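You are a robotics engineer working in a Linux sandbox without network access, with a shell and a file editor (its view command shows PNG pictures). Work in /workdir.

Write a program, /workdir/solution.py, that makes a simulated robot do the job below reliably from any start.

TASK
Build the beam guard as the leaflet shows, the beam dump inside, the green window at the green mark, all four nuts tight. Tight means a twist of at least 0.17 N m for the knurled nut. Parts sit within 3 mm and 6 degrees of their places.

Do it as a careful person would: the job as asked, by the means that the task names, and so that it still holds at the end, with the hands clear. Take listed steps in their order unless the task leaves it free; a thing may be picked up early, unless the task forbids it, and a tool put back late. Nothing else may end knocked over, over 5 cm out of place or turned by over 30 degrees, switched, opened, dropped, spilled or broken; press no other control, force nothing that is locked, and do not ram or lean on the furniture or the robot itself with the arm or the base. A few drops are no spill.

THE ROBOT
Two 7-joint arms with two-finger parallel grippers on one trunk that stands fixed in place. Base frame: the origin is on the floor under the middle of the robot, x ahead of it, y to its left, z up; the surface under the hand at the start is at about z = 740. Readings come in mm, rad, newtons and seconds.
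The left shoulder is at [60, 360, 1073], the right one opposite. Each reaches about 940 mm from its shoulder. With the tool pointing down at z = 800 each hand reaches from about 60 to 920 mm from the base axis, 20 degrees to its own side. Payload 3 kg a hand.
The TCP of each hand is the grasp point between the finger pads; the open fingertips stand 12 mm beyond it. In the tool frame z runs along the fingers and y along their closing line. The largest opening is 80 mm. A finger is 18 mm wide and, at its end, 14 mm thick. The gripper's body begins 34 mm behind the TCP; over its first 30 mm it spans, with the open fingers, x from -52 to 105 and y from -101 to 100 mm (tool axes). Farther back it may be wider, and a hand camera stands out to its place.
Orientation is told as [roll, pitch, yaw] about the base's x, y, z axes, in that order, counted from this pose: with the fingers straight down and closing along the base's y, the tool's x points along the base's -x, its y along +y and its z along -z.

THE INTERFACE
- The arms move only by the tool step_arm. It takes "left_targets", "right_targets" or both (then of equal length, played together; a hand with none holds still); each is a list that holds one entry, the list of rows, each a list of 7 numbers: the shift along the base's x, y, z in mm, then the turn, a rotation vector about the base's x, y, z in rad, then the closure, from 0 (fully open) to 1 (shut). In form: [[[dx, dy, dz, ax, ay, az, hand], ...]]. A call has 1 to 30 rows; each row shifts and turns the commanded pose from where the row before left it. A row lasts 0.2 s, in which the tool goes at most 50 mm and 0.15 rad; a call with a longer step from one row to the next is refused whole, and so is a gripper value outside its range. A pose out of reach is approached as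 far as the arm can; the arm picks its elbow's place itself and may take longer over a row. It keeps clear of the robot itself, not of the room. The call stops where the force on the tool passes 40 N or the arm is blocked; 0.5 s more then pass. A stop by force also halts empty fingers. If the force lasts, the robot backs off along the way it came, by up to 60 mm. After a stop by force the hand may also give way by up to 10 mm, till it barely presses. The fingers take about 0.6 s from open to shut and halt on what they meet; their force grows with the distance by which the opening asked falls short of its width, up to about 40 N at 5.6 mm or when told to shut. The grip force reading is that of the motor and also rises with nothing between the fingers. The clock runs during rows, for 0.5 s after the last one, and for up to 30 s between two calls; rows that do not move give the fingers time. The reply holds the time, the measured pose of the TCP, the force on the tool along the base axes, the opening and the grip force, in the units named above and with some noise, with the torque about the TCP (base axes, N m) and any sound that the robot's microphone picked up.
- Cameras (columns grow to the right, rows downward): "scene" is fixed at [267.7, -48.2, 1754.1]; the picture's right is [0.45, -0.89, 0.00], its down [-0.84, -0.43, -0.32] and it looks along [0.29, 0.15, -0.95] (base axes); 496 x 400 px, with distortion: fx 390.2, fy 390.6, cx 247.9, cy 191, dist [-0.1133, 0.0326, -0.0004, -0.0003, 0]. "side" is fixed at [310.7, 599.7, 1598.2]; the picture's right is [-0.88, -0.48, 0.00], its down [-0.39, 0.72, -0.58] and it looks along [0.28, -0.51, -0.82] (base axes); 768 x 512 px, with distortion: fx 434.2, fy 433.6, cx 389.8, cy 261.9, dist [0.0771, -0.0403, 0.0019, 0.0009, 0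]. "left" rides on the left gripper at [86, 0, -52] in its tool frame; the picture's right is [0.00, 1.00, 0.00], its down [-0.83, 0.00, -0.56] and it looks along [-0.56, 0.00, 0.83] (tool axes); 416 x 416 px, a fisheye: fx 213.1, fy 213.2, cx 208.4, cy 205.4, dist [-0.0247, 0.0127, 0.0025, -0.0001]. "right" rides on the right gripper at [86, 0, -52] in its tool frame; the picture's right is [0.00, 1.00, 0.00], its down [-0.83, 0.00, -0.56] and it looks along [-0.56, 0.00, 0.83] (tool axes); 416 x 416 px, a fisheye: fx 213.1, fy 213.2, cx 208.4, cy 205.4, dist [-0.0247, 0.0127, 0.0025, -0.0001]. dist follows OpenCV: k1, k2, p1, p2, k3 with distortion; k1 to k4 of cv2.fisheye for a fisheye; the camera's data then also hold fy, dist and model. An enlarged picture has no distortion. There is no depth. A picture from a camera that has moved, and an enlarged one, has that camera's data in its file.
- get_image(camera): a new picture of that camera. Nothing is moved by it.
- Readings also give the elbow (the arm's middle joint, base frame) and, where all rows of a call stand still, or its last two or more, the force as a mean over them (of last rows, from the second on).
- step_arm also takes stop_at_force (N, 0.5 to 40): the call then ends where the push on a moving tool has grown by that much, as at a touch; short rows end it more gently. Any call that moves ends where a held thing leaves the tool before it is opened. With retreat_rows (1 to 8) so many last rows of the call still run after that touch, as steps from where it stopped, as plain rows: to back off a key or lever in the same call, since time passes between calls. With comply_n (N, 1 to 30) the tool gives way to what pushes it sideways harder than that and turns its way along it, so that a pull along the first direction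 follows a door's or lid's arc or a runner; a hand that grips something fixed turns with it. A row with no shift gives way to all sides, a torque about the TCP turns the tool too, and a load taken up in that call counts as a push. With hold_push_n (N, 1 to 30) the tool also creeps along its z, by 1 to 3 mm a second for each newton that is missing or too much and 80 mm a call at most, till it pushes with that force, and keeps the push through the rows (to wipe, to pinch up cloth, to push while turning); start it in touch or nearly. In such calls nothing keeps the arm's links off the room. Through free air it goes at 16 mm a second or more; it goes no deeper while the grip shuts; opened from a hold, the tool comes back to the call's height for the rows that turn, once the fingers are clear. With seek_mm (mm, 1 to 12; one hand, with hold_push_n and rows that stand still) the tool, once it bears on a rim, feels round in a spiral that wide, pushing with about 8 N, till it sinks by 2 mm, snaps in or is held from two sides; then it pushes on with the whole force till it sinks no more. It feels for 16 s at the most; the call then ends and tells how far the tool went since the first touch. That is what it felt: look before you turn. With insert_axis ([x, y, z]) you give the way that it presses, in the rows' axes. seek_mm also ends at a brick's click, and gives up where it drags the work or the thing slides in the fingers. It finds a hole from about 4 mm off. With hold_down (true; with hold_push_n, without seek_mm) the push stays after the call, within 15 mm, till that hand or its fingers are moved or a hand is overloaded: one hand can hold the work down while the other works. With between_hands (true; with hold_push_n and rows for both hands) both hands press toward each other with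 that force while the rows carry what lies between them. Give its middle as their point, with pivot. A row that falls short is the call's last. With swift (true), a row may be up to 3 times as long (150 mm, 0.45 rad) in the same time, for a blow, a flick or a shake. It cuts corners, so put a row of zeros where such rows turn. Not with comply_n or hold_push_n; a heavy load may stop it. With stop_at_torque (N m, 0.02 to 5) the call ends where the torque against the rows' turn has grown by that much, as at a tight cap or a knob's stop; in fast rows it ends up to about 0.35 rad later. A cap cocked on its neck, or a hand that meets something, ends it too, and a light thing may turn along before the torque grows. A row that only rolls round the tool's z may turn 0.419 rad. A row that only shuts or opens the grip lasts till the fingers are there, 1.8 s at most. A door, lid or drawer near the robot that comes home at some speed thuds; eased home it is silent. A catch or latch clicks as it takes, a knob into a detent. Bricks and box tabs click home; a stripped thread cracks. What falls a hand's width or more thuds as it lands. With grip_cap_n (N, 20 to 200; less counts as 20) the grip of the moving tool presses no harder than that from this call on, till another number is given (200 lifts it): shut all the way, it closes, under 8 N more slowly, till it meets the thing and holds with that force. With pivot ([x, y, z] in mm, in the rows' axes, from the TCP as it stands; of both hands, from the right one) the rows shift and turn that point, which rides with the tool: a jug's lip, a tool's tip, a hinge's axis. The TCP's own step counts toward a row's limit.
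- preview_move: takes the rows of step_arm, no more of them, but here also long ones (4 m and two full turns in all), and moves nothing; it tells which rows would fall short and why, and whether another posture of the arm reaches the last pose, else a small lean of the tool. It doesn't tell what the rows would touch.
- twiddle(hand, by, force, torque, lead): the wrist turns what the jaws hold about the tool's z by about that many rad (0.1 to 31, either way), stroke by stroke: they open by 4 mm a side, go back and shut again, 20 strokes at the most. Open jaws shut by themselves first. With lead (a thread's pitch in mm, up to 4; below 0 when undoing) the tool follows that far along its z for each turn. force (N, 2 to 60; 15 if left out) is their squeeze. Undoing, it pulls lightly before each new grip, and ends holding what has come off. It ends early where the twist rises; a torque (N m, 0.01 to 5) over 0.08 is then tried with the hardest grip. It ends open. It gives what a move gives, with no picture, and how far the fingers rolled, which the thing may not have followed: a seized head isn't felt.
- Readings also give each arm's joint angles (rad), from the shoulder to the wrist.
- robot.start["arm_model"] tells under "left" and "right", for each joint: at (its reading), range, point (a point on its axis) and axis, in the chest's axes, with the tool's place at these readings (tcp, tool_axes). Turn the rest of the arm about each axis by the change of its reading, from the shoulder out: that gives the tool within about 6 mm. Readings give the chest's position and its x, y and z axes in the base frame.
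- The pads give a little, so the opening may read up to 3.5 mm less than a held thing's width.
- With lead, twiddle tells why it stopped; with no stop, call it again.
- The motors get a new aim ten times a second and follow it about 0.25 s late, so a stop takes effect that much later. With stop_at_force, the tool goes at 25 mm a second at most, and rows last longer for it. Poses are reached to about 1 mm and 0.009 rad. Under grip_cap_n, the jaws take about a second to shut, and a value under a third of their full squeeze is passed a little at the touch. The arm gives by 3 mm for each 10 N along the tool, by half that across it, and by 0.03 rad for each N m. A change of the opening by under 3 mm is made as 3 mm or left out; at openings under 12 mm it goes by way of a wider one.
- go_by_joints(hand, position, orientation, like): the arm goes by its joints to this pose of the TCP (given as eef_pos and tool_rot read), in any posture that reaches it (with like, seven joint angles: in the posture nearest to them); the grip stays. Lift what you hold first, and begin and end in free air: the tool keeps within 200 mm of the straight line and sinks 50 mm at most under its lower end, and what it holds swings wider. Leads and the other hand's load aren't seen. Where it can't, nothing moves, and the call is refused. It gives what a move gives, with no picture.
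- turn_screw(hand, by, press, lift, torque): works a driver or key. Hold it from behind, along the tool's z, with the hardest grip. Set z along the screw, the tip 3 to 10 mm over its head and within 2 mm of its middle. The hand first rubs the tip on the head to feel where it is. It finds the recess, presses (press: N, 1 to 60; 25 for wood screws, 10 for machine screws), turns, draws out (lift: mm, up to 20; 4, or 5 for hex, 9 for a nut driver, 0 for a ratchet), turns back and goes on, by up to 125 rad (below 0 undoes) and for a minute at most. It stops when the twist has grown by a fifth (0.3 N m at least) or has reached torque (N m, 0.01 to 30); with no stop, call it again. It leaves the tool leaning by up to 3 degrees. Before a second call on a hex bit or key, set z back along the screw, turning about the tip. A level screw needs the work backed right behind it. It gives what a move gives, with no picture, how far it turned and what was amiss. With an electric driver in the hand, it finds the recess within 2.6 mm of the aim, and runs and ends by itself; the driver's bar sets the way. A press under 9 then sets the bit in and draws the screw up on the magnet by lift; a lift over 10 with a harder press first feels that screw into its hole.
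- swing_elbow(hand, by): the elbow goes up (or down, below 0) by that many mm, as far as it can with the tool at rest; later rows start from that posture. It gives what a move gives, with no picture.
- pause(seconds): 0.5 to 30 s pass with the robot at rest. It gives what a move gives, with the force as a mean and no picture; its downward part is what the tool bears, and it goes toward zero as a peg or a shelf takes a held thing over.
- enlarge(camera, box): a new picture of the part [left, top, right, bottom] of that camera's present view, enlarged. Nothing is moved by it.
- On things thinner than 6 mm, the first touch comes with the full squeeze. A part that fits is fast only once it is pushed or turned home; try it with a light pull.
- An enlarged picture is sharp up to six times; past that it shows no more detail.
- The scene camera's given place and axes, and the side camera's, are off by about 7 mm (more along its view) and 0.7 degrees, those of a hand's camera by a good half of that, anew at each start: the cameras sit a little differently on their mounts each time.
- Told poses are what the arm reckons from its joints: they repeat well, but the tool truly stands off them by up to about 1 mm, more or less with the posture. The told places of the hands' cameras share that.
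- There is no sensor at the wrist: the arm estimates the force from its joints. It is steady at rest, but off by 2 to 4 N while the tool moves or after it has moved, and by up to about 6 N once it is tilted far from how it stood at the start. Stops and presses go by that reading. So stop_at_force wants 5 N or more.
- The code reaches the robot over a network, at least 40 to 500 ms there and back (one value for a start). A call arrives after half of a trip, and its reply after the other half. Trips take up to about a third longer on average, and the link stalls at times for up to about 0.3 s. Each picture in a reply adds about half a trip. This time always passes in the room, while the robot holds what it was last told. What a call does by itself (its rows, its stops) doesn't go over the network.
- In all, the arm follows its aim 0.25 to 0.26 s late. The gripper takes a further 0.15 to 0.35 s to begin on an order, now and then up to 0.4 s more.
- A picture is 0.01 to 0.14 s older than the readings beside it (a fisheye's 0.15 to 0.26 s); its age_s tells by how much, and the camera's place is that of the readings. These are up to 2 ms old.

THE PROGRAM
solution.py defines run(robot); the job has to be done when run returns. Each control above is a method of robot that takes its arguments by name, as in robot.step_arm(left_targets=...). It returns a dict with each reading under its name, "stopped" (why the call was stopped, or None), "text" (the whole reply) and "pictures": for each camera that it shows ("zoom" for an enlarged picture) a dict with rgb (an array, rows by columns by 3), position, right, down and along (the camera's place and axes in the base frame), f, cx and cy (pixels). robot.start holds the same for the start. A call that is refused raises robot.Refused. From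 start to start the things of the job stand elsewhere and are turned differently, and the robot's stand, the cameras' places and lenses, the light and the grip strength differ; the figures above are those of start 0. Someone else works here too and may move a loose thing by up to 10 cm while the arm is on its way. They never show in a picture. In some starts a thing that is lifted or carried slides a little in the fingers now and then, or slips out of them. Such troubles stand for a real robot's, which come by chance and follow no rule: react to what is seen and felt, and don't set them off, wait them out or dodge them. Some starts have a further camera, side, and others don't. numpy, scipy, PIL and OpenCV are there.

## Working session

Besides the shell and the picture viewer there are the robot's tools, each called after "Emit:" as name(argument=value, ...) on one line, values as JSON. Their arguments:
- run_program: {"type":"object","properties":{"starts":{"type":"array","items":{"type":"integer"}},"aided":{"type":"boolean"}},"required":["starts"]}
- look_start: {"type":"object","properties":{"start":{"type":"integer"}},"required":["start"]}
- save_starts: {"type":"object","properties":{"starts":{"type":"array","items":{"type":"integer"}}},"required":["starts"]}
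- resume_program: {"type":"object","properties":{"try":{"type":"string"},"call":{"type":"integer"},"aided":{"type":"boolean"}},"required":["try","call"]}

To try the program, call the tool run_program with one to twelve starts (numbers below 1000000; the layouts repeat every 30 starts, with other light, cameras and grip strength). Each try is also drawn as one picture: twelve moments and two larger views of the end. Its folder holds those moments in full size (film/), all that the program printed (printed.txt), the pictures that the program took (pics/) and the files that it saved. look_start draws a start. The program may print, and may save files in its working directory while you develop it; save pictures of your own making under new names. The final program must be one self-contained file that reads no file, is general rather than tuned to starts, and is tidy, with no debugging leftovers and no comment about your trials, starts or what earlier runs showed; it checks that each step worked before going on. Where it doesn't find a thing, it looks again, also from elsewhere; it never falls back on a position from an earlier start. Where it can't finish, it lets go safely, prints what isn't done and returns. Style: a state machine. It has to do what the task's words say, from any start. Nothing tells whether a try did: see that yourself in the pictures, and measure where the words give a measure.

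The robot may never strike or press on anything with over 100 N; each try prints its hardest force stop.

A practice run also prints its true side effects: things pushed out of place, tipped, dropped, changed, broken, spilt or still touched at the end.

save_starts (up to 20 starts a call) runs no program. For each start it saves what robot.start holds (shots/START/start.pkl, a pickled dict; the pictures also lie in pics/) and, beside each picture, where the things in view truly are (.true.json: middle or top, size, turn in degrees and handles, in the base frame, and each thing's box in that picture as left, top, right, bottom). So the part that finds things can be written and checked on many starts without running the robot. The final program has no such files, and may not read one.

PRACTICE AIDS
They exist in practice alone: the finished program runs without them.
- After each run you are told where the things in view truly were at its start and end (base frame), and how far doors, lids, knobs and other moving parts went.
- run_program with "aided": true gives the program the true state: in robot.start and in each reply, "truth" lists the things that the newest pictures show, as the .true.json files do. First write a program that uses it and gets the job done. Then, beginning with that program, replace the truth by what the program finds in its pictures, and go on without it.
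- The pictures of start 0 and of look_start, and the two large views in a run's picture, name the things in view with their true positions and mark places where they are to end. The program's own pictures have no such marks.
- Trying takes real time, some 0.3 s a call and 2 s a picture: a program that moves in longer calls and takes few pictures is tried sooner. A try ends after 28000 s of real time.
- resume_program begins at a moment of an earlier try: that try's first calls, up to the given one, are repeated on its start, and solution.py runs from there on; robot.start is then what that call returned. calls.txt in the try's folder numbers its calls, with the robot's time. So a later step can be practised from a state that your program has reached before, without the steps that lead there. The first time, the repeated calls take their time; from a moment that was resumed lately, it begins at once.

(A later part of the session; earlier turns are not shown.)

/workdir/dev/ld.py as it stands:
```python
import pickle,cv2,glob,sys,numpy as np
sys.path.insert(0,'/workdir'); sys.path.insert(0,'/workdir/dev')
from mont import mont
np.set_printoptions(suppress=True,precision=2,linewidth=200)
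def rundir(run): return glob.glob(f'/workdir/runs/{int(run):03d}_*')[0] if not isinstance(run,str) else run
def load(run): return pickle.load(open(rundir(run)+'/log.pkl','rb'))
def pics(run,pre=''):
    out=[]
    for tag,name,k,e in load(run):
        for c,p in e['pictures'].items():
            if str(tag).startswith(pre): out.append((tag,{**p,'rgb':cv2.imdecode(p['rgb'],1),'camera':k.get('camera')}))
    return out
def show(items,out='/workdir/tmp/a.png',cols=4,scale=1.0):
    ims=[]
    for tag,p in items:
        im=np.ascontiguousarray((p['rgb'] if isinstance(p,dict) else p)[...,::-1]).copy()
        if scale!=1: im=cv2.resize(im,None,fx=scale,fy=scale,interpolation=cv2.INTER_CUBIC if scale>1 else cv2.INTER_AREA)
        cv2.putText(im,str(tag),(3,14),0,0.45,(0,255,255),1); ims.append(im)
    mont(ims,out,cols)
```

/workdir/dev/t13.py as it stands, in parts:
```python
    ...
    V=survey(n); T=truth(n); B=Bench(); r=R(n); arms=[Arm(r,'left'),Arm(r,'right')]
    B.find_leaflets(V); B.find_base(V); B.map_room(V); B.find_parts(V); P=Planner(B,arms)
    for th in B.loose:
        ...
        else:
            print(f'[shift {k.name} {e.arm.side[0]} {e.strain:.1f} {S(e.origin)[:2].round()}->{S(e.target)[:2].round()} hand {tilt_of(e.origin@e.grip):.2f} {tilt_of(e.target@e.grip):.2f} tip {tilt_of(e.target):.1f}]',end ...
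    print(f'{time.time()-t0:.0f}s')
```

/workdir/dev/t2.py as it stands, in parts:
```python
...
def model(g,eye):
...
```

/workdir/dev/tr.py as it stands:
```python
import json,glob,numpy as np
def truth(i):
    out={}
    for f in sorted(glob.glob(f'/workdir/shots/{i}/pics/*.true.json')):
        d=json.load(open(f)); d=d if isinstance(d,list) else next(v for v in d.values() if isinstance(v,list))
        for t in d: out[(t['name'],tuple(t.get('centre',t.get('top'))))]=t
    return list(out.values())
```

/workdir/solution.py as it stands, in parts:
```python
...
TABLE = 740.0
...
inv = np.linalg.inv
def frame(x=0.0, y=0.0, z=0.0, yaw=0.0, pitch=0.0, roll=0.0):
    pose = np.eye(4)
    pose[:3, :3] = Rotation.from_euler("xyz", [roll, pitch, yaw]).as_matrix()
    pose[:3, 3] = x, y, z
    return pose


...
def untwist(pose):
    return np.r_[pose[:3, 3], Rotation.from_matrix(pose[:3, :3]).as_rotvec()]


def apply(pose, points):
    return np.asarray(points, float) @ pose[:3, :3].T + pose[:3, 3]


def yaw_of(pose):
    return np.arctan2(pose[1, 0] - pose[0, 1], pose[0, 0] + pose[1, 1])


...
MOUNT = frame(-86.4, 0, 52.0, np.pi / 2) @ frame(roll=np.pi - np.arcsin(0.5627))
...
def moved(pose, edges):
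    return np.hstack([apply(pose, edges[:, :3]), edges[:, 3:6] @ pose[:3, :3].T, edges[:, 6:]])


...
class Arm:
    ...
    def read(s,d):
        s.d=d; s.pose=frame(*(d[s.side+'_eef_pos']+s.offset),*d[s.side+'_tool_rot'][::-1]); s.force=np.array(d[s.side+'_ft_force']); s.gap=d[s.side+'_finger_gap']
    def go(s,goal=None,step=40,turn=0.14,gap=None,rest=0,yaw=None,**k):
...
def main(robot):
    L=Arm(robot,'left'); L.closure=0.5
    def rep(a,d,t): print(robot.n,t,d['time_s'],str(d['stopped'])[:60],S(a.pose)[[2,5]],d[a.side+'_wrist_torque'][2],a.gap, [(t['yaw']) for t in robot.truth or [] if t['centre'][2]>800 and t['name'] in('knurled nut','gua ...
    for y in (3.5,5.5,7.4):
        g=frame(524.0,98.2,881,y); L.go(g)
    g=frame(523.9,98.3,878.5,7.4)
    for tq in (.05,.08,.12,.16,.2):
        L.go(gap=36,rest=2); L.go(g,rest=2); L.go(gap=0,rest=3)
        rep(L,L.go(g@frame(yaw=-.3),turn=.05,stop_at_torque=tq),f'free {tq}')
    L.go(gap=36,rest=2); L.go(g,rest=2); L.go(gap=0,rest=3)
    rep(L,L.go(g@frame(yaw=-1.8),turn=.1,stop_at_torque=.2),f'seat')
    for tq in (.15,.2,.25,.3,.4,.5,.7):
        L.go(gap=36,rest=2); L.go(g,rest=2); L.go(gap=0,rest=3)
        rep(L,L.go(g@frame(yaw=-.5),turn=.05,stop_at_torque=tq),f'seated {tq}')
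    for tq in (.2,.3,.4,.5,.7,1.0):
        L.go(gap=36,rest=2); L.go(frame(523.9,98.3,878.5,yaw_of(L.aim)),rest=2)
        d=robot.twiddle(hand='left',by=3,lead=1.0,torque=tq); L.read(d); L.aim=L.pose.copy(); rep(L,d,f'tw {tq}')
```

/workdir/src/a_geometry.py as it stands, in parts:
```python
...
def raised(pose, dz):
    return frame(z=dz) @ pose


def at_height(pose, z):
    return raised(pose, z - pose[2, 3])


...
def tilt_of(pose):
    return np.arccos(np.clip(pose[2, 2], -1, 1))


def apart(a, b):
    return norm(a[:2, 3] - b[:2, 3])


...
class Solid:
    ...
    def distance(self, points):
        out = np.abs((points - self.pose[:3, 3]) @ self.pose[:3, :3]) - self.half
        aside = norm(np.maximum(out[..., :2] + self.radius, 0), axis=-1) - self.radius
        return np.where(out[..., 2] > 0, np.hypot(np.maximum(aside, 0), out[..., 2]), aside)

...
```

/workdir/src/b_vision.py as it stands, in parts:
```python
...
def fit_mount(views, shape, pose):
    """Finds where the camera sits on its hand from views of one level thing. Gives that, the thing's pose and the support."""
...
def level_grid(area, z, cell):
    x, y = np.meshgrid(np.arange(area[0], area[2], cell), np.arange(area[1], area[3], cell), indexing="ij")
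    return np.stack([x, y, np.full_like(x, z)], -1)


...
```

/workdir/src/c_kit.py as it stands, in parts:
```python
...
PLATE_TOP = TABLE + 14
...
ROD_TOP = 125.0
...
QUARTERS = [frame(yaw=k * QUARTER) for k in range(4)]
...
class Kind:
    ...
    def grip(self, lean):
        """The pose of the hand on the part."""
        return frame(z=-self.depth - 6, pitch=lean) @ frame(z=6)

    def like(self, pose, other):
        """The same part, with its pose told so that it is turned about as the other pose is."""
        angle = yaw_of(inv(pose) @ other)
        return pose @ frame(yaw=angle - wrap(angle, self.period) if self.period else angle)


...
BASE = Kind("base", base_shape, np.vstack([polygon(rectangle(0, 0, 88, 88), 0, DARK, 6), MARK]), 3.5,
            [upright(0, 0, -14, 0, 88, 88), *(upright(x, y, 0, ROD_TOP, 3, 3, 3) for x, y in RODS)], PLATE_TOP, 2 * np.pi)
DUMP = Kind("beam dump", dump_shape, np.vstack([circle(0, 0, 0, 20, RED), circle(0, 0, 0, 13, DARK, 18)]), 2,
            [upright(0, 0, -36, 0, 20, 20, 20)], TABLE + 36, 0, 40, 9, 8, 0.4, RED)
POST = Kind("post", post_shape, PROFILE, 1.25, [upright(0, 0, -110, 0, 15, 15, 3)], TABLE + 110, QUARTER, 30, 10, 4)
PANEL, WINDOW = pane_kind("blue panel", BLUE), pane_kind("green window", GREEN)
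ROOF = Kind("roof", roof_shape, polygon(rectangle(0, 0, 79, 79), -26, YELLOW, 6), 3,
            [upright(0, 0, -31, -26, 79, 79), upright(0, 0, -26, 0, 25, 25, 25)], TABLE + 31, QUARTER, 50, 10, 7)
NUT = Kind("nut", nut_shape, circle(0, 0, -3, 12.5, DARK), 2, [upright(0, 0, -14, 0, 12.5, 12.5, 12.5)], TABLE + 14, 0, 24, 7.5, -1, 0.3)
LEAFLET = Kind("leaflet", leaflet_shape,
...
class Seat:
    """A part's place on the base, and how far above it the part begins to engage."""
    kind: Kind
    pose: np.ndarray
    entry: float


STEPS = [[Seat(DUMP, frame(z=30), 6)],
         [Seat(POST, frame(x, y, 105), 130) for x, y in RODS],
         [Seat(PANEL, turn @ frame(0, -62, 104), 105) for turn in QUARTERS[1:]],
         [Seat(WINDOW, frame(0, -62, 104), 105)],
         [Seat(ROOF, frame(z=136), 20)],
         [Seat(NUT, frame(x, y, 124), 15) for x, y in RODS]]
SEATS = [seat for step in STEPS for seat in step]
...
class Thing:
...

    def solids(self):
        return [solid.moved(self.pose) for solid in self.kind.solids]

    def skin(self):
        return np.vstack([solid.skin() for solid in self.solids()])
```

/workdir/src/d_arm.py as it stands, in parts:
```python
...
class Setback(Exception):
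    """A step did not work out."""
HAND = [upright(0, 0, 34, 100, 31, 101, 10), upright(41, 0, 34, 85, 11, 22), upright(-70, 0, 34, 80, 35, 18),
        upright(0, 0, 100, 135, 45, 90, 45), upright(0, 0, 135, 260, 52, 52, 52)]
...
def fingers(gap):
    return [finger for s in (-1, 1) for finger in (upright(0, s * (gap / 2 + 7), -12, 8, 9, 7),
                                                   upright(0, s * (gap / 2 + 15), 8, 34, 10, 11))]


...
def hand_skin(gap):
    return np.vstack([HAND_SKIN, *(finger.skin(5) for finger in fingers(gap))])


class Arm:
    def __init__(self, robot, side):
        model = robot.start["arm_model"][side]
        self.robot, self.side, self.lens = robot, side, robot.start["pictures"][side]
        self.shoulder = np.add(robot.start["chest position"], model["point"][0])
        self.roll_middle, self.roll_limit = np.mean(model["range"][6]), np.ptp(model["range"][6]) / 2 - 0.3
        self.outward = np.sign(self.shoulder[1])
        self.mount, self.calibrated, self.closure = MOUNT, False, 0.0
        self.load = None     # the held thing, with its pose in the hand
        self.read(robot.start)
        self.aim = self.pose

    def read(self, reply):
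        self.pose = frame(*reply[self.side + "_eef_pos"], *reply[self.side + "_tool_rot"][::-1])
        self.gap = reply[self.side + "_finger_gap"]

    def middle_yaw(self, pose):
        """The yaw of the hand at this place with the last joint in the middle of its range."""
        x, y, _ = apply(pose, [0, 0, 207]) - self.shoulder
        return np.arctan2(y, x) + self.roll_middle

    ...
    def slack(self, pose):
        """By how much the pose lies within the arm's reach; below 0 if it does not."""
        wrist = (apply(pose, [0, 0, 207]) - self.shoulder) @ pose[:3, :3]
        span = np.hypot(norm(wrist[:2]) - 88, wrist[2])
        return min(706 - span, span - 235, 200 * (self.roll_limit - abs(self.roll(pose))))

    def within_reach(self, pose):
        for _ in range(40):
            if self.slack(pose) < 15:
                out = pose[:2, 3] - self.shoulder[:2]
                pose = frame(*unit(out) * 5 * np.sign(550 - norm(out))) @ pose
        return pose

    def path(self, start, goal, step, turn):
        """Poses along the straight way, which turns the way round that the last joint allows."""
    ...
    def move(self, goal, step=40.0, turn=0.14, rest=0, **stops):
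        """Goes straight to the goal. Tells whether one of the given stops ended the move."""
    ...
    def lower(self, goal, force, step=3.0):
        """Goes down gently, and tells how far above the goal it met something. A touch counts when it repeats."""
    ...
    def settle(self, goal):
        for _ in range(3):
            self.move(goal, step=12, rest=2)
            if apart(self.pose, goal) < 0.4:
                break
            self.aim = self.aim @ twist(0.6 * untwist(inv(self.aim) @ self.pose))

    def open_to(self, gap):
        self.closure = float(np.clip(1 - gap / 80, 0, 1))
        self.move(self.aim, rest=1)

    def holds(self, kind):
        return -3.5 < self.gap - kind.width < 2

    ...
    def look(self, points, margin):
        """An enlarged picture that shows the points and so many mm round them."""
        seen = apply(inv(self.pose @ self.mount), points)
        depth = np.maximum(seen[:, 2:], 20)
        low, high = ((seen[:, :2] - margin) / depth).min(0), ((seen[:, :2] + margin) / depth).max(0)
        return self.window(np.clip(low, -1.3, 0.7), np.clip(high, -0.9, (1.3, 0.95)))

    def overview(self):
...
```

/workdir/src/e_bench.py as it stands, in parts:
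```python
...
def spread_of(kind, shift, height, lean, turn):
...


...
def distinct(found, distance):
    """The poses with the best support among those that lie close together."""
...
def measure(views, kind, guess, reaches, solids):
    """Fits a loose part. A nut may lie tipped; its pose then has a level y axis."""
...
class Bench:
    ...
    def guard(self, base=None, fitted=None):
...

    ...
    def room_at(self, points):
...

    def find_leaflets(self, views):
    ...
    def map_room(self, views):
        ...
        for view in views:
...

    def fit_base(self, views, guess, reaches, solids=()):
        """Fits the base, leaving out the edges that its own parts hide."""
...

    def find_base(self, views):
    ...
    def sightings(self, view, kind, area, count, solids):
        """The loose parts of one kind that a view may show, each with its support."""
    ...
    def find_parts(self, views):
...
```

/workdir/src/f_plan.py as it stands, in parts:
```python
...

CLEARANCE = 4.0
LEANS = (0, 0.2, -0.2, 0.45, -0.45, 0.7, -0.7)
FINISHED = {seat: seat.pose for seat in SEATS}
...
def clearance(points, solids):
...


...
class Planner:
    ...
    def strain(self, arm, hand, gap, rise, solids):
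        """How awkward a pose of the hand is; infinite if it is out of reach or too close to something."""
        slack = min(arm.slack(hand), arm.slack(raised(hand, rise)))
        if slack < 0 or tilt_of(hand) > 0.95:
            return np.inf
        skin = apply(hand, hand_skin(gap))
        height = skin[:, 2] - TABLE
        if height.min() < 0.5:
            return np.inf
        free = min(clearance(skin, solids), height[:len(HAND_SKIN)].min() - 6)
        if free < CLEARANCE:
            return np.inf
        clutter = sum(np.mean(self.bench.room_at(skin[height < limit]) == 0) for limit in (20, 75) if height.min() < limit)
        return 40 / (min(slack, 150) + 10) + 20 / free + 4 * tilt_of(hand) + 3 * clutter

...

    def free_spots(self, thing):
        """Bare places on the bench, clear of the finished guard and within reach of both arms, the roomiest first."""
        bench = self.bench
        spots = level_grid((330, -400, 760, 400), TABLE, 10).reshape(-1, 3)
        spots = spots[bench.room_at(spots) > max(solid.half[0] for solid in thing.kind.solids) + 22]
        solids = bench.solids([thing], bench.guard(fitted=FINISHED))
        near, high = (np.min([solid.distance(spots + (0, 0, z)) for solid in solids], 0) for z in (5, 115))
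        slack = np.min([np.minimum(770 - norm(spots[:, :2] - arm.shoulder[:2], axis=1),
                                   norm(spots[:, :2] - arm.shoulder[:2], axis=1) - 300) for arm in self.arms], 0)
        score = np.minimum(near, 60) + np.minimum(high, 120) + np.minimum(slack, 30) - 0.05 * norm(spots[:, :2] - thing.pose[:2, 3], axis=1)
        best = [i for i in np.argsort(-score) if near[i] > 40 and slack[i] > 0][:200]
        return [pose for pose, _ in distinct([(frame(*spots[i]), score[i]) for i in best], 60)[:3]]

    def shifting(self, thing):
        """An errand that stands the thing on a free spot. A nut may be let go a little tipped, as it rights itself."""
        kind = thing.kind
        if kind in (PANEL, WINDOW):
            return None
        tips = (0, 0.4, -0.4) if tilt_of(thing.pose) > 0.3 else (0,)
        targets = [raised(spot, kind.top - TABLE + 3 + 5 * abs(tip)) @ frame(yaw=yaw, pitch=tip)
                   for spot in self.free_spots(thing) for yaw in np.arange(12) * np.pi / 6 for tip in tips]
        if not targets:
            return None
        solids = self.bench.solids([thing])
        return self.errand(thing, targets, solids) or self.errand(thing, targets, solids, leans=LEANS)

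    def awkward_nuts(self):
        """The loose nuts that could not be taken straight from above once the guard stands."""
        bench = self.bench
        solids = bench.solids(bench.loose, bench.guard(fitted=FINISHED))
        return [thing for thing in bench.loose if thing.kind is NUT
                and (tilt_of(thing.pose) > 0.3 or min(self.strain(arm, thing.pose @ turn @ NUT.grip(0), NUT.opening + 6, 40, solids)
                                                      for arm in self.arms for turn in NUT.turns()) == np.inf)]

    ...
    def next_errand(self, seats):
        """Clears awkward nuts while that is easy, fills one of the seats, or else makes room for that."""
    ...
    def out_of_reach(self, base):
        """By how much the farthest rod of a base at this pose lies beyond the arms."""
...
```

View /workdir/tmp/a.png

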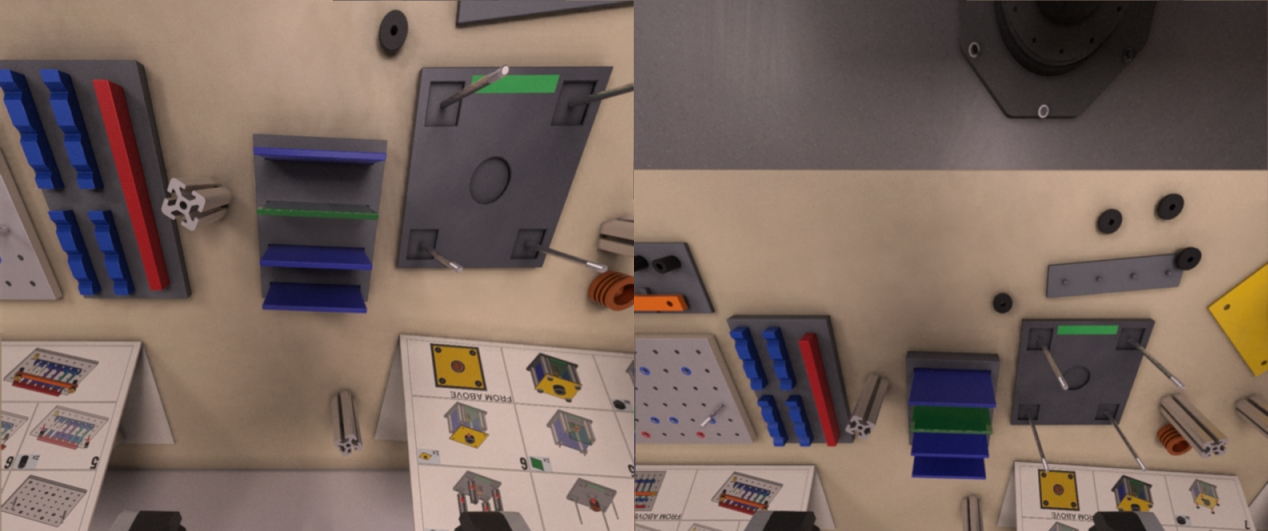

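```bash
cd /workdir/dev; cat > t15.py <<'E'
from sv import *
st=pickle.load(open(f'/workdir/shots/0/start.pkl','rb'))
for s in('left','right'):
    m=st['arm_model'][s]; print(s,np.array(m['range']).T,np.array(m['at']),np.array(m['point']).T,np.array(m['axis']).T,m['tcp'],m['tool_axes'],sep='\n')
L=load(9)
for tag,name,k,e in L[3:30:4]:
    if name=='step_arm':
        for s in('left','right'):
            if s+'_targets' in k: print(s,np.array(e[s+'_eef_pos']),e[s+'_tool_rot'],np.array(e[s+'_joint angles']))
E
python3 t15.py
```

```text
left
[[-2.86 -1.73 -2.86  0.1  -2.86 -0.58 -3.65]
 [ 2.86  1.73  2.86  3.04  2.86  3.12  2.08]]
[ 0.08 -0.07  0.04  2.13  0.    1.09  0.12]
[[ 60.   60.   37.6 119.2 494.7 494.7 582.1]
 [360.  360.  361.9 351.7 305.2 305.2 294.5]
 [  0.    0.  315.2 321.1 215.7 215.7 108.7]]
[[ 0.    0.08  0.07  0.12 -0.88  0.12 -0.  ]
 [ 0.    1.   -0.01  0.99  0.11  0.99  0.  ]
 [-1.    0.   -1.    0.    0.46 -0.    1.  ]]
[582.1, 294.5, 8.7]
[[-1.0, -0.0008, -0.0003], [-0.0008, 1.0, -0.0002], [0.0003, -0.0002, -1.0]]
right
[[-2.86 -1.73 -2.86  0.1  -2.86 -0.58 -3.65]
 [ 2.86  1.73  2.86  3.04  2.86  3.12  2.08]]
[ 0.09 -0.01  0.08  2.06  0.    1.09  0.17]
[[  60.    60.    56.5  137.8  511.   511.   597.6]
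 [-360.  -360.  -360.3 -346.2 -281.5 -281.5 -266.5]
 [   0.     0.   316.   316.9  213.   213.   105.9]]
[[ 0.   -0.09 -0.01 -0.17  0.87 -0.17 -0.  ]
 [ 0.    1.   -0.    0.99  0.15  0.99 -0.  ]
 [ 1.    0.    1.   -0.   -0.46 -0.   -1.  ]]
[597.5, -266.5, 5.9]
[[-1.0, -0.002, 0.0008], [-0.002, 1.0, -0.0003], [-0.0007, -0.0003, -1.0]]
right [639.8  99.2 990. ] [0.0, 0.0, 0.002] [ 0.47  0.71  0.3   1.26 -0.21  1.2   0.77]
right [588.6  87.9 990.3] [0.0, -0.001, 1.599] [ 0.27  0.58  0.55  1.54 -0.33  1.11 -0.71]
right [589.3  88.1 989.9] [0.0, 0.0, 1.601] [ 0.26  0.59  0.56  1.54 -0.34  1.11 -0.71]
right [ 400.2 -480.7 1080.3] [0.003, 0.002, 0.0] [-0.2  -0.6  -0.13  2.62 -0.08  1.12 -0.27]
```

```bash
cd /workdir/src; python3 - <<'E'
s=open('d_arm.py').read()
s=s.replace('''        self.roll_middle, self.roll_limit = np.mean(model["range"][6]), np.ptp(model["range"][6]) / 2 - 0.3
''','''        self.roll_middle = np.mean(model["range"][6]) * np.sign(model["axis"][6][2])
        self.roll_limit = np.ptp(model["range"][6]) / 2 - 0.3
''')
s=s.replace('''        span = np.hypot(norm(wrist[:2]) - 88, wrist[2])
        return min(706 - span, span - 235, 200 * (self.roll_limit - abs(self.roll(pose))))
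''','''        span = np.hypot(norm(wrist[:2]) - 88, wrist[2])
        forearm = np.arccos(np.clip((span ** 2 + 393 ** 2 - 327 ** 2) / (2 * 393 * span), -1, 1)) + 0.21
        bend = np.arctan2(norm(wrist[:2]) - 88, -wrist[2]) - forearm
        return min(706 - span, span - 235, 200 * (self.roll_limit - abs(self.roll(pose))), 400 * (bend + 0.3))
''')
s=s.replace('''    def solids(self):
        own = [HAND[0], *fingers(self.gap), *(self.load.solids() if self.load else [])]
        return [solid.moved(self.pose) for solid in own]
''','''    def solids(self, load=True):
        """What hides things from the hand's camera."""
        own = [HAND[0], *fingers(self.gap), *(self.load.solids() if load and self.load else [])]
        return [solid.moved(self.pose) for solid in own]

    def skin(self):
        return np.vstack([hand_skin(round(self.gap)), *([self.load.skin()] if self.load else [])])
''')
open('d_arm.py','w').write(s)
s=open('c_kit.py').read()
s=s.replace("0, 24, 7.5, -1, 0.3)","0, 24, 7.5, -2, 0.3)")
s=s.replace('''    kind: Kind
    pose: np.ndarray

    def solids''','''    kind: Kind
    pose: np.ndarray
    shifted: bool = False    # has been moved to a free spot

    def solids''')
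s+='''    def corners(self):
        return np.vstack([apply(solid.pose, corners(solid.half)) for solid in self.solids()])


''' if 0 else ''
s=s.replace('''    def skin(self):
        return np.vstack([solid.skin() for solid in self.solids()])
''','''    def skin(self):
        return np.vstack([solid.skin() for solid in self.solids()])

    def corners(self):
        return np.vstack([apply(solid.pose, corners(solid.half)) for solid in self.solids()])
''')
open('c_kit.py','w').write(s)
s=open('f_plan.py').read()
s=s.replace("CLEARANCE = 4.0","CLEARANCE = 3.5").replace("LEANS = (0, 0.2, -0.2, 0.45, -0.45, 0.7, -0.7)","LEANS = (0.2, -0.2, 0.45, -0.45, 0.7, -0.7, 0.9, -0.9, 1.1, -1.1)").replace("tilt_of(hand) > 0.95","tilt_of(hand) > 1.15")
a=s.index('    def free_spots'); b=s.index('    def shifting')
s=s[:a]+'''    def free_spots(self, thing):
        """Bare places clear of the finished guard: the roomiest ones between the arms, and the nearest ones."""
        bench = self.bench
        spots = level_grid((330, -450, 820, 450), TABLE, 10).reshape(-1, 3)
        spots = spots[bench.room_at(spots) > max(solid.half[0] for solid in thing.kind.solids) + 22]
        solids = bench.solids([thing], bench.guard(fitted=FINISHED))
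        low, high = (np.min([solid.distance(spots + (0, 0, z)) for solid in solids], 0) for z in (5, 115))
        slack = np.array([230 - np.abs(norm(spots[:, :2] - arm.shoulder[:2], axis=1) - 530) for arm in self.arms])
        room, way = np.minimum(low, 60) + np.minimum(high, 120), norm(spots[:, :2] - thing.pose[:2, 3], axis=1)
        found = []
        for score, reach, count in ((room - 0.05 * way, slack.min(0), 3), (room - way, slack.max(0), 1)):
            best = [i for i in np.argsort(-score) if low[i] > 40 and way[i] > 40 and reach[i] > 0][:200]
            found.append([pose for pose, _ in distinct([(frame(*spots[i]), score[i]) for i in best], 60)[:count]])
        return found

'''+s[b:]
a=s.index('        if kind in (PANEL, WINDOW):'); b=s.index('    def awkward_nuts')
s=s[:a]+'''        if kind in (PANEL, WINDOW) or thing.shifted:
            return None
        tips, solids = (0, 0.4, -0.4) if tilt_of(thing.pose) > 0.3 else (0,), self.bench.solids([thing])
        for spots in filter(None, self.free_spots(thing)):
            targets = [raised(spot, kind.top - TABLE + 3 + 5 * abs(tip)) @ frame(yaw=yaw, pitch=tip)
                       for spot in spots for yaw in np.arange(12) * np.pi / 6 for tip in tips]
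            if errand := self.errand(thing, targets, solids) or self.errand(thing, targets, solids, leans=LEANS):
                return errand
        return None

'''+s[b:]
open('f_plan.py','w').write(s)
E
cat > g_job.py <<'E'
# ---------------------------------------------------------------- the job

OVERHEAD = TABLE + 162      # above this, only the leaflets and the wall are in the way
LOOKOUT = TABLE + 240
FINE = (3, 2, 1.2, 0.8, 0.5)
TRIALS = [(0, 0), (0, 0), (0, 0.9), (0, -0.9), (1.2, 0), (-1.2, 0), (1.2, 1.6), (-1.2, -1.6), (-1.2, 1.6), (1.2, -1.6)]
TWIST = 0.25                # N m, at which a nut counts as tight
MOST_SETBACKS = 10


class State(Enum):
    SURVEY = auto()
    PLAN = auto()
    PULL = auto()
    PICK = auto()
    SET_DOWN = auto()
    INSERT = auto()
    CHECK = auto()
    TIGHTEN = auto()
    RECOVER = auto()
    DONE = auto()
    GIVE_UP = auto()


class Job:
    def __init__(self, robot):
        self.robot = robot
        self.arms = [Arm(robot, "left"), Arm(robot, "right")]
        self.bench = Bench()
        self.planner = Planner(self.bench, self.arms)
        self.errand = None
        self.sighted_by = None      # the arm that measured the base last
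        self.tightened = dict.fromkeys(STEPS[-1], 0)
        self.setbacks = 0

    def run(self):
        state = State.SURVEY
        while state not in (State.DONE, State.GIVE_UP):
            try:
                state = getattr(self, state.name.lower())()
            except (Setback, self.robot.Refused) as trouble:
                print(f"{state.name}: {trouble}")
                self.setbacks += 1
                state = State.RECOVER if self.setbacks < MOST_SETBACKS else State.GIVE_UP
        self.finish()

    # ------------------------------------------------ getting about

    def travel(self, arm, goal):
        """Goes up and across, as low as is clear, and ends over the goal."""
        skin, solids = arm.skin(), self.bench.solids()
        floor = OVERHEAD - min((skin @ pose[2, :3]).min() for pose in (arm.aim, goal))
        end = at_height(goal, max(floor, goal[2, 3]))
        routes = [[arm.aim, *(arm.within_reach(at_height(pose, max(z, pose[2, 3]))) for pose in (arm.aim, end)), end]
                  for z in (floor, max(floor, TABLE + 290), TABLE + 390)]
        route = max(routes, key=lambda route: min(12, *(clearance(apply(pose, skin), solids) for a, b in zip(route[1:], route[2:])
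                                                        for pose in arm.path(a, b, 20, 0.2))))
        for pose in route[1:-1]:
            if norm(pose - arm.aim) > 1 and norm(pose - end) > 0.01:
                arm.move(pose)
        arm.move(end, rest=2)

    def park(self, arm):
        place = frame(380, 540 * arm.outward, TABLE + 360)
        if apart(arm.pose, place) > 20:
            self.travel(arm, place)

    def clear_way(self, arm):
        for other in self.arms:
            if other is not arm:
                self.park(other)

    def look_out(self, arm, hand, height=LOOKOUT):
        """Takes the hand, upright, to a height over a pose, or as near as it reaches."""
        self.travel(arm, arm.within_reach(frame(*hand[:2, 3], height, yaw_of(hand))))

    # ------------------------------------------------ measuring

    def calibrate(self, arm):
        base, views = self.bench.base, []
        self.clear_way(arm)
        for roll, aside in ((2.0, 0), (0.7, 60), (0.7, -60), (-0.7, 0), (-2.0, 0)):
            yaw = arm.middle_yaw(base) + roll * arm.outward
            self.look_out(arm, frame(*base[:3, 3], yaw) @ frame(30, aside), TABLE + 280)
            views.append(arm.look(apply(base, corners((88, 88, 0))), 20))
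        mount, base, support = fit_mount(views, base_shape, base)
        if support < 0.4:
            raise Setback("the base is not where it was seen")
        arm.mount, arm.calibrated, self.bench.base, self.sighted_by = mount, True, base, arm

    def sight_base(self, arm, detail=None):
        """Measures the base anew from where the hand is, with a close view of the given point."""
        bench = self.bench
        views = [arm.look(Thing(BASE, bench.base).corners(), 10)]
        if detail is not None:
            views.append(arm.look(detail[None], 22))
        pose, support = bench.fit_base(views, bench.base, (6, 4, *FINE), arm.solids())
        if support < 0.35:
            raise Setback("the base is not where it was seen")
        bench.base, self.sighted_by = pose, arm
        return views

    def sight_load(self, arm):
        """Measures how the held part sits in the fingers now."""
        kind, guess = arm.load.kind, arm.pose @ arm.load.pose
        if not arm.holds(kind):
            raise Setback(f"the {kind.name} has slipped out")
        view = arm.look(Thing(kind, guess).corners(), 10)
        spread = (3, 0.5, 6, 0.005, 0.05, 0.01 if kind.period else 0)
        pose, support = max((fit([view], kind.shape, raised(guess, -slid), spread, FINE, arm.solids(load=False)) for slid in (0, 4, 8)),
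                            key=lambda pair: pair[1])
        if support < kind.sure:
            raise Setback(f"the {kind.name} does not sit in the fingers as it should")
        arm.load.pose = inv(view.hand) @ pose

    def sight_loose(self, arm, thing, views, reaches):
        solids = [*self.bench.solids([thing]), *arm.solids()]
        pose, support = measure(views, thing.kind, thing.pose, reaches, solids)
        if support < thing.kind.sure:
            raise Setback(f"the {thing.kind.name} is not where it was seen")
        thing.pose = pose

    def sight_seat(self, arm, seat, guess):
        """Measures a part on the base, from over it. Gives its pose on the base."""
        bench = self.bench
        self.sight_base(arm)
        part = Thing(seat.kind, bench.base @ guess)
        view = arm.look(part.corners()[part.corners()[:, 2] > part.pose[2, 3] - 40], 15)
        others = bench.guard(fitted={other: pose for other, pose in bench.fitted.items() if other is not seat})
        solids = [*arm.solids(), *(solid for thing in others for solid in thing.solids())]
        pose, support = max((fit([view], seat.kind.shape, raised(part.pose, up), spread_of(seat.kind, 1, 6, 0, 0.04), FINE, solids)
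                             for up in (0, -3, 5)), key=lambda pair: pair[1])
        if support < seat.kind.sure:
            raise Setback(f"the {seat.kind.name} is not to be seen in its place")
        return inv(bench.base) @ pose

    # ------------------------------------------------ states

    def survey(self):
        """Looks over the bench from four places, which differ each time."""
        bench, shots = self.bench, []
        dx, dy = 50 * np.sin(2.0 * self.setbacks), 60 * np.sin(1.3 * self.setbacks)
        for x, arm in product((436, 680), self.arms):
            self.look_out(arm, frame(x + dx, 215 * arm.outward + dy), TABLE + 390)
            shots.append((arm, arm.overview()))
        views = [view for _, view in shots]
        bench.find_leaflets(views)
        bench.find_base(views)
        self.sighted_by = None
        for arm in self.arms:
            if not arm.calibrated:
                self.calibrate(arm)
        for arm, view in shots:
            view.pose = view.hand @ arm.mount
        bench.find_leaflets(views)
        bench.map_room(views)
        bench.find_parts(views)
        return State.PLAN

    def plan(self):
        bench = self.bench
        if not bench.fitted and self.planner.out_of_reach(bench.base) > -8:
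            return State.PULL
        if any(seat in bench.fitted and not rounds for seat, rounds in self.tightened.items()):
            return State.TIGHTEN
        for step in STEPS:
            if seats := [seat for seat in step if seat not in bench.fitted]:
                self.errand = self.planner.next_errand(seats)
                if self.errand is None:
                    raise Setback(f"no {seats[0].kind.name} is to be had")
                return State.PICK
        return State.TIGHTEN if min(self.tightened.values()) < 2 else State.DONE

    def pull(self):
        """Draws the bare base into reach with the shut fingers in its round pocket."""
        bench = self.bench
        start = bench.base
        way = np.array([-min(self.planner.out_of_reach(start) + 22, 44), 0, 0])
        hands = [(arm, frame(*start[:2, 3], PLATE_TOP + 8.5, yaw_of(start)) @ turn) for arm in self.arms for turn in QUARTERS]
        arm, hand = min(hands, key=lambda pair: self.planner.strain(*pair, 0, 40, bench.solids()[:-5] + Thing(BASE, start).solids()[1:]))
        self.clear_way(arm)
        self.look_out(arm, hand)
        self.sight_base(arm)
        hand = bench.base @ inv(start) @ hand
        arm.open_to(0)
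        arm.move(raised(hand, 15), step=12)
        if arm.lower(hand, 7) > 2:
            raise Setback("the fingers missed the pocket")
        arm.move(frame(*way) @ frame(-5) @ hand, step=3, stop_at_force=30)
        arm.move(frame(5) @ arm.aim)
        bench.base = frame(*(arm.pose - hand)[:2, 3]) @ bench.base
        self.look_out(arm, arm.aim)
        arm.open_to(80)
        self.sight_base(arm)
        return State.PLAN

    def pick(self):
        errand, bench = self.errand, self.bench
        arm, thing, kind = errand.arm, errand.thing, errand.thing.kind
        self.clear_way(arm)
        if errand.seat and self.sighted_by is not arm:
            place = inv(bench.base) @ errand.target
            self.look_out(arm, frame(*bench.base[:3, 3], yaw_of(errand.target @ errand.grip)))
            self.sight_base(arm)
            errand.target = bench.base @ place
        self.look_out(arm, errand.origin @ errand.grip)
        arm.open_to(kind.opening)
        self.watch_posts(arm, thing)
        views = [arm.look(thing.corners(), 20)]
        self.sight_loose(arm, thing, views, (8, 5, 3, 2, 1.2))
        if self.differs(errand):
            return State.PLAN
        hand = kind.like(thing.pose, errand.origin) @ errand.grip
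        self.travel(arm, hand)
        arm.move(raised(hand, 45), step=15, rest=2, stop_at_force=None) if False else arm.move(raised(hand, 45), step=15, rest=2)
        views.append(arm.look(thing.corners(), 10))
        self.sight_loose(arm, thing, views if kind is NUT else views[1:], FINE)
        if self.differs(errand):
            return State.PLAN
        errand.origin = kind.like(thing.pose, errand.origin)
        hand = errand.origin @ errand.grip
        arm.settle(raised(hand, kind.depth + 20))
        if arm.lower(hand, 7) > 3:
            raise Setback(f"the fingers met something beside the {kind.name}")
        hold = inv(arm.pose) @ errand.origin
        arm.open_to(0)
        if not arm.holds(kind):
            raise Setback(f"the fingers did not close on the {kind.name}")
        bench.loose.remove(thing)
        arm.load = Thing(kind, hold)
        arm.move(raised(arm.aim, 30), step=8)
        return State.INSERT if errand.seat else State.SET_DOWN

    def differs(self, errand):
        """Whether the thing lies so unlike the plan that it needs a new one."""
        change = untwist(inv(errand.origin) @ errand.thing.kind.like(errand.thing.pose, errand.origin))
        return norm(change[:2]) > 4 or norm(change[3:]) > 0.15

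    def watch_posts(self, arm, thing):
        """Makes sure that no post has been stood where the hand is to come down."""
        bench, (x, y) = self.bench, thing.pose[:2, 3]
        view = arm.look(apply(frame(x, y, POST.top, yaw_of(arm.pose)), corners((80, 125, 0))), 0)
        known = [other for other in bench.loose if other.kind is POST]
        if known:
            for pose, support in bench.sightings(view, POST, (x - 140, y - 140, x + 140, y + 140), 4, [*bench.solids(known), *arm.solids()]):
                if support > 0.55 and min(apart(pose, other.pose) for other in known) > 10:
                    raise Setback("a post is not where it was seen")

    def put(self, arm, target):
        """Lowers the held part until it stands at the target, and lets go."""
        kind = arm.load.kind
        self.travel(arm, target @ inv(arm.load.pose))
        self.sight_load(arm)
        hand = target @ inv(arm.load.pose)
        arm.move(raised(hand, 30), step=12)
        if arm.lower(raised(hand, -9), 7) > 15:
            raise Setback(f"the place for the {kind.name} is not free")
        thing = Thing(kind, frame(*target[:2, 3], kind.top, yaw_of(target)))
        arm.open_to(kind.opening)
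        arm.load = None
        arm.move(raised(arm.aim, 40), step=12)
        self.bench.loose.append(thing)
        return thing

    def set_down(self):
        self.put(self.errand.arm, self.errand.target).shifted = True
        return State.PLAN

    def insert(self):
        errand, bench = self.errand, self.bench
        arm, seat = errand.arm, errand.seat
        place = inv(bench.base) @ errand.target
        for offset in TRIALS:
            self.travel(arm, bench.base @ place @ inv(arm.load.pose))
            self.sight_base(arm, apply(bench.base, [*place[:2, 3], ROD_TOP - 5]) if seat.kind in (POST, NUT) else None)
            self.sight_load(arm)
            hand = bench.base @ place @ frame(*offset) @ inv(arm.load.pose)
            arm.settle(raised(hand, seat.entry + 5))
            above = arm.lower(raised(hand, -2), 7) - 2
            if above < min(seat.entry - 3, 9):
                errand.target = bench.base @ place
                arm.open_to(seat.kind.opening)
                arm.load = None
                arm.move(raised(arm.aim, 30), step=10)
                return State.CHECK
            print(f"the {seat.kind.name} stops {above:.0f} mm over its place")
            arm.move(raised(hand, seat.entry + 10), step=10)
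        raise Setback(f"the {seat.kind.name} does not go in")

    def check(self):
        errand, bench = self.errand, self.bench
        arm, seat = errand.arm, errand.seat
        rest = 6 if seat.kind is NUT else 0
        bench.fitted[seat] = raised(inv(bench.base) @ errand.target, rest)
        self.look_out(arm, arm.aim)
        guess = bench.fitted[seat]
        try:
            pose = self.sight_seat(arm, seat, guess)
        finally:
            del bench.fitted[seat]
        error = untwist(inv(guess) @ pose)
        if norm(error[:2]) < (3.5 if seat.kind in (PANEL, WINDOW) else 2.5) and error[2] < 2.5 and abs(error[5]) < 0.09:
            bench.fitted[seat] = pose
            return State.PLAN
        bench.loose.append(Thing(seat.kind, bench.base @ pose))
        self.setbacks += 1
        return State.PLAN if self.setbacks < MOST_SETBACKS else State.GIVE_UP

    def tighten(self):
        """Turns a nut down stroke by stroke, until it has withstood the twist twice and is seen to sit on the roof."""
        bench = self.bench
        seat = min((seat for seat in self.tightened if seat in bench.fitted), key=self.tightened.get)
        solids = bench.solids(guard=bench.guard(fitted={other: pose for other, pose in bench.fitted.items() if other is not seat}))
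        nut = bench.base @ bench.fitted[seat]
        arm, sweep = max(((arm, self.planner.sweep(arm, nut, solids)) for arm in self.arms),
                         key=lambda pair: len(pair[1]) + 6 * (pair[0] is self.sighted_by))
        if len(sweep) < 3:
            raise Setback("there is no room to turn a nut")
        self.clear_way(arm)
        self.look_out(arm, sweep[0], OVERHEAD + 30)
        arm.open_to(NUT.opening)
        bench.fitted[seat] = self.sight_seat(arm, seat, bench.fitted[seat])
        nut = bench.base @ bench.fitted[seat]
        first = frame(*nut[:3, 3], yaw_of(sweep[0])) @ NUT.grip(0)
        stroke = arm.roll(sweep[0]) - arm.roll(sweep[-1])
        arm.settle(raised(first, 20))
        if arm.lower(first, 7) > 3:
            raise Setback("the fingers met something beside the nut")
        left, held, turned = max(bench.fitted[seat][2, 3] - seat.pose[2, 3], 0), self.tightened[seat], 0.0
        while held < 2 and turned < 2 * np.pi * (left + 2.5):
            arm.settle(raised(first, -min(turned / (2 * np.pi), left)))
            arm.open_to(0)
            if not arm.holds(NUT):
                raise Setback("the fingers did not close on the nut")
            start = arm.roll(arm.pose)
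            stopped = arm.move(arm.aim @ frame(yaw=-min(stroke, 1.2) if held else -stroke), turn=0.06 if held else 0.41, stop_at_torque=TWIST)
            held = held + 1 if stopped else 0
            turned += start - arm.roll(arm.pose)
            arm.open_to(NUT.opening)
            arm.move(arm.aim @ frame(yaw=start - arm.roll(arm.aim)), turn=0.41)
        self.look_out(arm, arm.aim, OVERHEAD + 30)
        bench.fitted[seat] = self.sight_seat(arm, seat, raised(bench.fitted[seat], -left))
        if held < 2 or bench.fitted[seat][2, 3] > seat.pose[2, 3] + 1.5:
            self.tightened[seat] = 0
            raise Setback("a nut is not tight yet")
        self.tightened[seat] += 1
        return State.PLAN

    def recover(self):
        """Puts back what is still held and takes the hands up."""
        for arm in self.arms:
            if arm.load and arm.holds(arm.load.kind):
                self.put(arm, self.errand.origin)
            if arm.closure == 1:
                arm.open_to(max(arm.gap + 14, 30))
            arm.load = None
            self.park(arm)
            arm.open_to(80)
        return State.SURVEY

    def finish(self):
        try:
            self.recover()
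        except (Setback, self.robot.Refused) as trouble:
            print(f"The hands could not be cleared: {trouble}")
        undone = [f"{seat.kind.name} not fitted" for seat in SEATS if seat not in self.bench.fitted]
        undone += ["nut not tight" for seat, rounds in self.tightened.items() if seat in self.bench.fitted and not rounds]
        print("Not done: " + ", ".join(undone) if undone else "The beam guard is built and its nuts are tight.")


def run(robot):
    Job(robot).run()
E
python3 - <<'E'
s=open('/workdir/src/g_job.py').read()
s=s.replace("arm.move(raised(hand, 45), step=15, rest=2, stop_at_force=None) if False else ","")
open('/workdir/src/g_job.py','w').write(s)
E
cat > z_dev.py <<'E'


# ======== development only
import pickle, time, traceback, sys
np.set_printoptions(suppress=True,precision=2,linewidth=200)
def S(p): return np.r_[p[:3,3],np.degrees(Rotation.from_matrix(p[:3,:3]).as_euler('xyz'))]
class Rec:
    def __init__(s,robot):
        s.robot=robot; s.start=robot.start; s.Refused=robot.Refused; s.log=[]; s.tag=None; s.n=0; s.t=0; s.q7=9
    def __getattr__(s,name):
        def call(**k):
            d=getattr(s.robot,name)(**k); s.n+=1; s.t=d.get('time_s',s.t)
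            e={a:b for a,b in d.items() if a!='pictures'}
            e['pictures']={c:{**p,'rgb':cv2.imencode('.jpg',p['rgb'],[1,95])[1]} for c,p in d.get('pictures',{}).items()}
            s.log.append((s.tag,name,k,e))
            if d.get('stopped') and 'asked' not in d['stopped']: note('STOP',d['stopped'][:150])
            for l in d['text'].split('\n'):
                if l.lower().startswith(('sound','heard','micro')) or 'thud' in l or 'crack' in l: note('SOUND',l[:100])
            return d
        return call
REC=None; LINES=[]; FITS=[]
def note(*a): LINES.append(f'{REC.n} {REC.t:.0f} '+' '.join(map(str,a)))
_print=print
def print(*a): note('PRINT',*a); _print(*a)
def _wrap(cls,name,after):
    f=getattr(cls,name)
    def g(self,*a,**k):
        r=f(self,*a,**k); after(self,r,*a,**k); return r
    setattr(cls,name,g)
def _state(name):
    f=getattr(Job,name)
    def g(self):
        REC.tag=name; e=self.errand
        if name!='plan': note('==',name.upper(),*((e.thing.kind.name,e.arm.side,S(e.origin),'->',S(e.target),f'strain {e.strain:.1f}') if name=='pick' else ()))
        pickle.dump(dict(n=REC.n,state=name,bench=dict(base=self.bench.base,fitted=[(SEATS.index(s),p) for s,p in self.bench.fitted.items()],loose=[(t.kind.name,t.pose) for t in self.bench.loose],leaflets=[t.pose for t in self.bench.leaflets]),mounts=[a.mount for a in self.arms]),open('states.pkl','ab'))
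        return f(self)
    setattr(Job,name,g)
for _n in State:
    if hasattr(Job,_n.name.lower()): _state(_n.name.lower())
def _win(s,v,*a): v.n=REC.n; REC.log[-1][3]['mount']=s.mount; REC.log[-1][3]['hand']=v.hand
_wrap(Arm,'window',_win)
_wrap(Arm,'lower',lambda s,r,*a,**k:note(f'   lower {r:.1f}',np.array(REC.log[-1][3][s.side+'_ft_force'])))
def _mv(s,r,*a,**k):
    if 'stop_at_torque' in k: e=REC.log[-1][3]; note('   stroke',r,f'roll {s.roll(s.pose):.2f} q7 {e[s.side+"_joint angles"][6]} z {s.pose[2,3]:.1f} gap {s.gap} grip {e[s.side+"_grasp_force"]}',np.array(e[s.side+'_ft_force']))
_wrap(Arm,'move',_mv)
_wrap(Job,'calibrate',lambda s,r,arm:note('   mount',arm.side,S(inv(MOUNT)@arm.mount),S(s.bench.base)))
_wrap(Bench,'find_parts',lambda s,r,v:note('   parts',*[f'{t.kind.name[-4:]}{S(t.pose)[[0,1,2,4]].round().astype(int)}' for t in s.loose],'leaf',*[S(t.pose)[[0,1,5]].round() for t in s.leaflets]))
_fit=fit; _best={}
def fit(views,shape,guess,spread,reaches,solids=()):
    r=_fit(views,shape,guess,spread,reaches,solids)
    if r[1]>=_best.get(shape,(0,0,0,-1))[3]: _best[shape]=([getattr(v,'n',None) for v in views],guess,r[0],r[1],list(solids))
    return r
def _sight(name):
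    f=getattr(Job,name)
    def g(self,arm,*a):
        _best.clear(); old=arm.load.pose if arm.load else None
        try: return f(self,arm,*a)
        finally:
            for k in (BASE,DUMP,POST,PANEL,WINDOW,ROOF,NUT):
                if k.shape in _best and (k is not BASE or name=='sight_base'):
                    ns,gs,p,s,sol=_best[k.shape]; FITS.append((name,k.name,ns,p,s,[(x.pose,x.half,x.radius) for x in sol]))
                    note('  ',name[6:],k.name[-4:],f'{s:.2f}',*((S(arm.load.pose),) if name=='sight_load' else (S(inv(self.bench.base)@p),) if name=='sight_seat' else (S(p)[[0,1,2,4,5]],'d',S(inv(gs)@p)[[0,1,2,5]])))
    setattr(Job,name,g)
for _n in ('sight_base','sight_load','sight_loose','sight_seat'): _sight(_n)
def run(robot):
    global REC
    REC=Rec(robot)
    try: Job(REC).run()
    except Exception: note(traceback.format_exc()); _print(traceback.format_exc()[-600:])
    finally:
        pickle.dump(REC.log,open('log.pkl','wb')); pickle.dump(FITS,open('fits.pkl','wb')); open('notes.txt','w').write('\n'.join(LINES)+'\n')
E
cat > ../mk.sh <<'E'
cd /workdir/src; cat a_*.py b_*.py c_*.py d_*.py e_*.py f_*.py g_*.py $1 > ../solution.py; python3 -c "import sys; sys.path.insert(0,'/workdir'); import solution"
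E
cd ../dev; sed -i 's/e.thing.pose=frame/e.thing.shifted=True; e.thing.pose=frame/; s/print(f.{k.name\[-4:\]} {e.arm.side\[0\]} {e.strain:.1f}.,end=..)/print(k.name[-2]+e.arm.side[0],end="")/' t13.py;  python3 t13.py 2 7 11 & python3 t13.py 12 15 26 > ../tmp/o2.txt; wait; cat ../tmp/o2.txt; sh ../mk.sh z_dev.py
```

```text
== 2 out of reach -125 | [shift nut l 5.3 [412.  91.]->[ 360. -290.] hand 0.00 0.00 tip 0.0], [shift nut r 10.3 [425. 169.]->[330. 180.] hand 0.33 0.30 tip 0.4], ml, sl, sr, sl, sl, er, el, er, or, ol, ur [21, 21], ul [21, 21], [shift nut r 7.3 [412.   7.]->[370. -80.] hand 0.20 0.20 tip 0.0], ul [21, 21], ul [21, 21], 23s
== 7 out of reach -119 | mr, sl, sr, sl, sl, er, er, er, or, or, ul [21, 21], ur [0, 21], ul [21, 21], ur [21, 21], 16s
== 11 out of reach -123 | ml, sl, sl, sl, sl, er, er, er, or, or, ul [21, 21], ul [21, 21], ul [21, 21], STUCK nut
13s
== 12 out of reach 29 | ml, sl, sr, sr, [shift post r 4.1 [578.  53.]->[460.  10.] hand 0.00 0.00 tip 0.0], sl, er, er, er, or, ol, ur [21, 21], ul [21, 21], STUCK nut
61s
== 15 out of reach -80 | [shift nut r 2.7 [ 490. -175.]->[ 440. -230.] hand 0.00 0.00 tip 0.0], [shift beam dump l 7.8 [714. 128.]->[ 400. -140.] hand 0.20 0.20 tip 0.0], ml, sl, sl, sr, [shift post r 12.8 [ 889. -201.]->[ 410. -310.] hand 1.10 1.10 tip 0.0], sl, er, er, er, or, ol, ur [21, 21], ur [21, 21], ur [21, 21], ul [21, 21], 18s
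== 26 out of reach -110 | [shift nut r 3.9 [446. -69.]->[370.  30.] hand 0.00 0.00 tip 0.0], mr, sl, sr, sl, sr, er, er, er, or, ol, ul [21, 21], ur [21, 21], ul [21, 21], ur [21, 21], 14s
```

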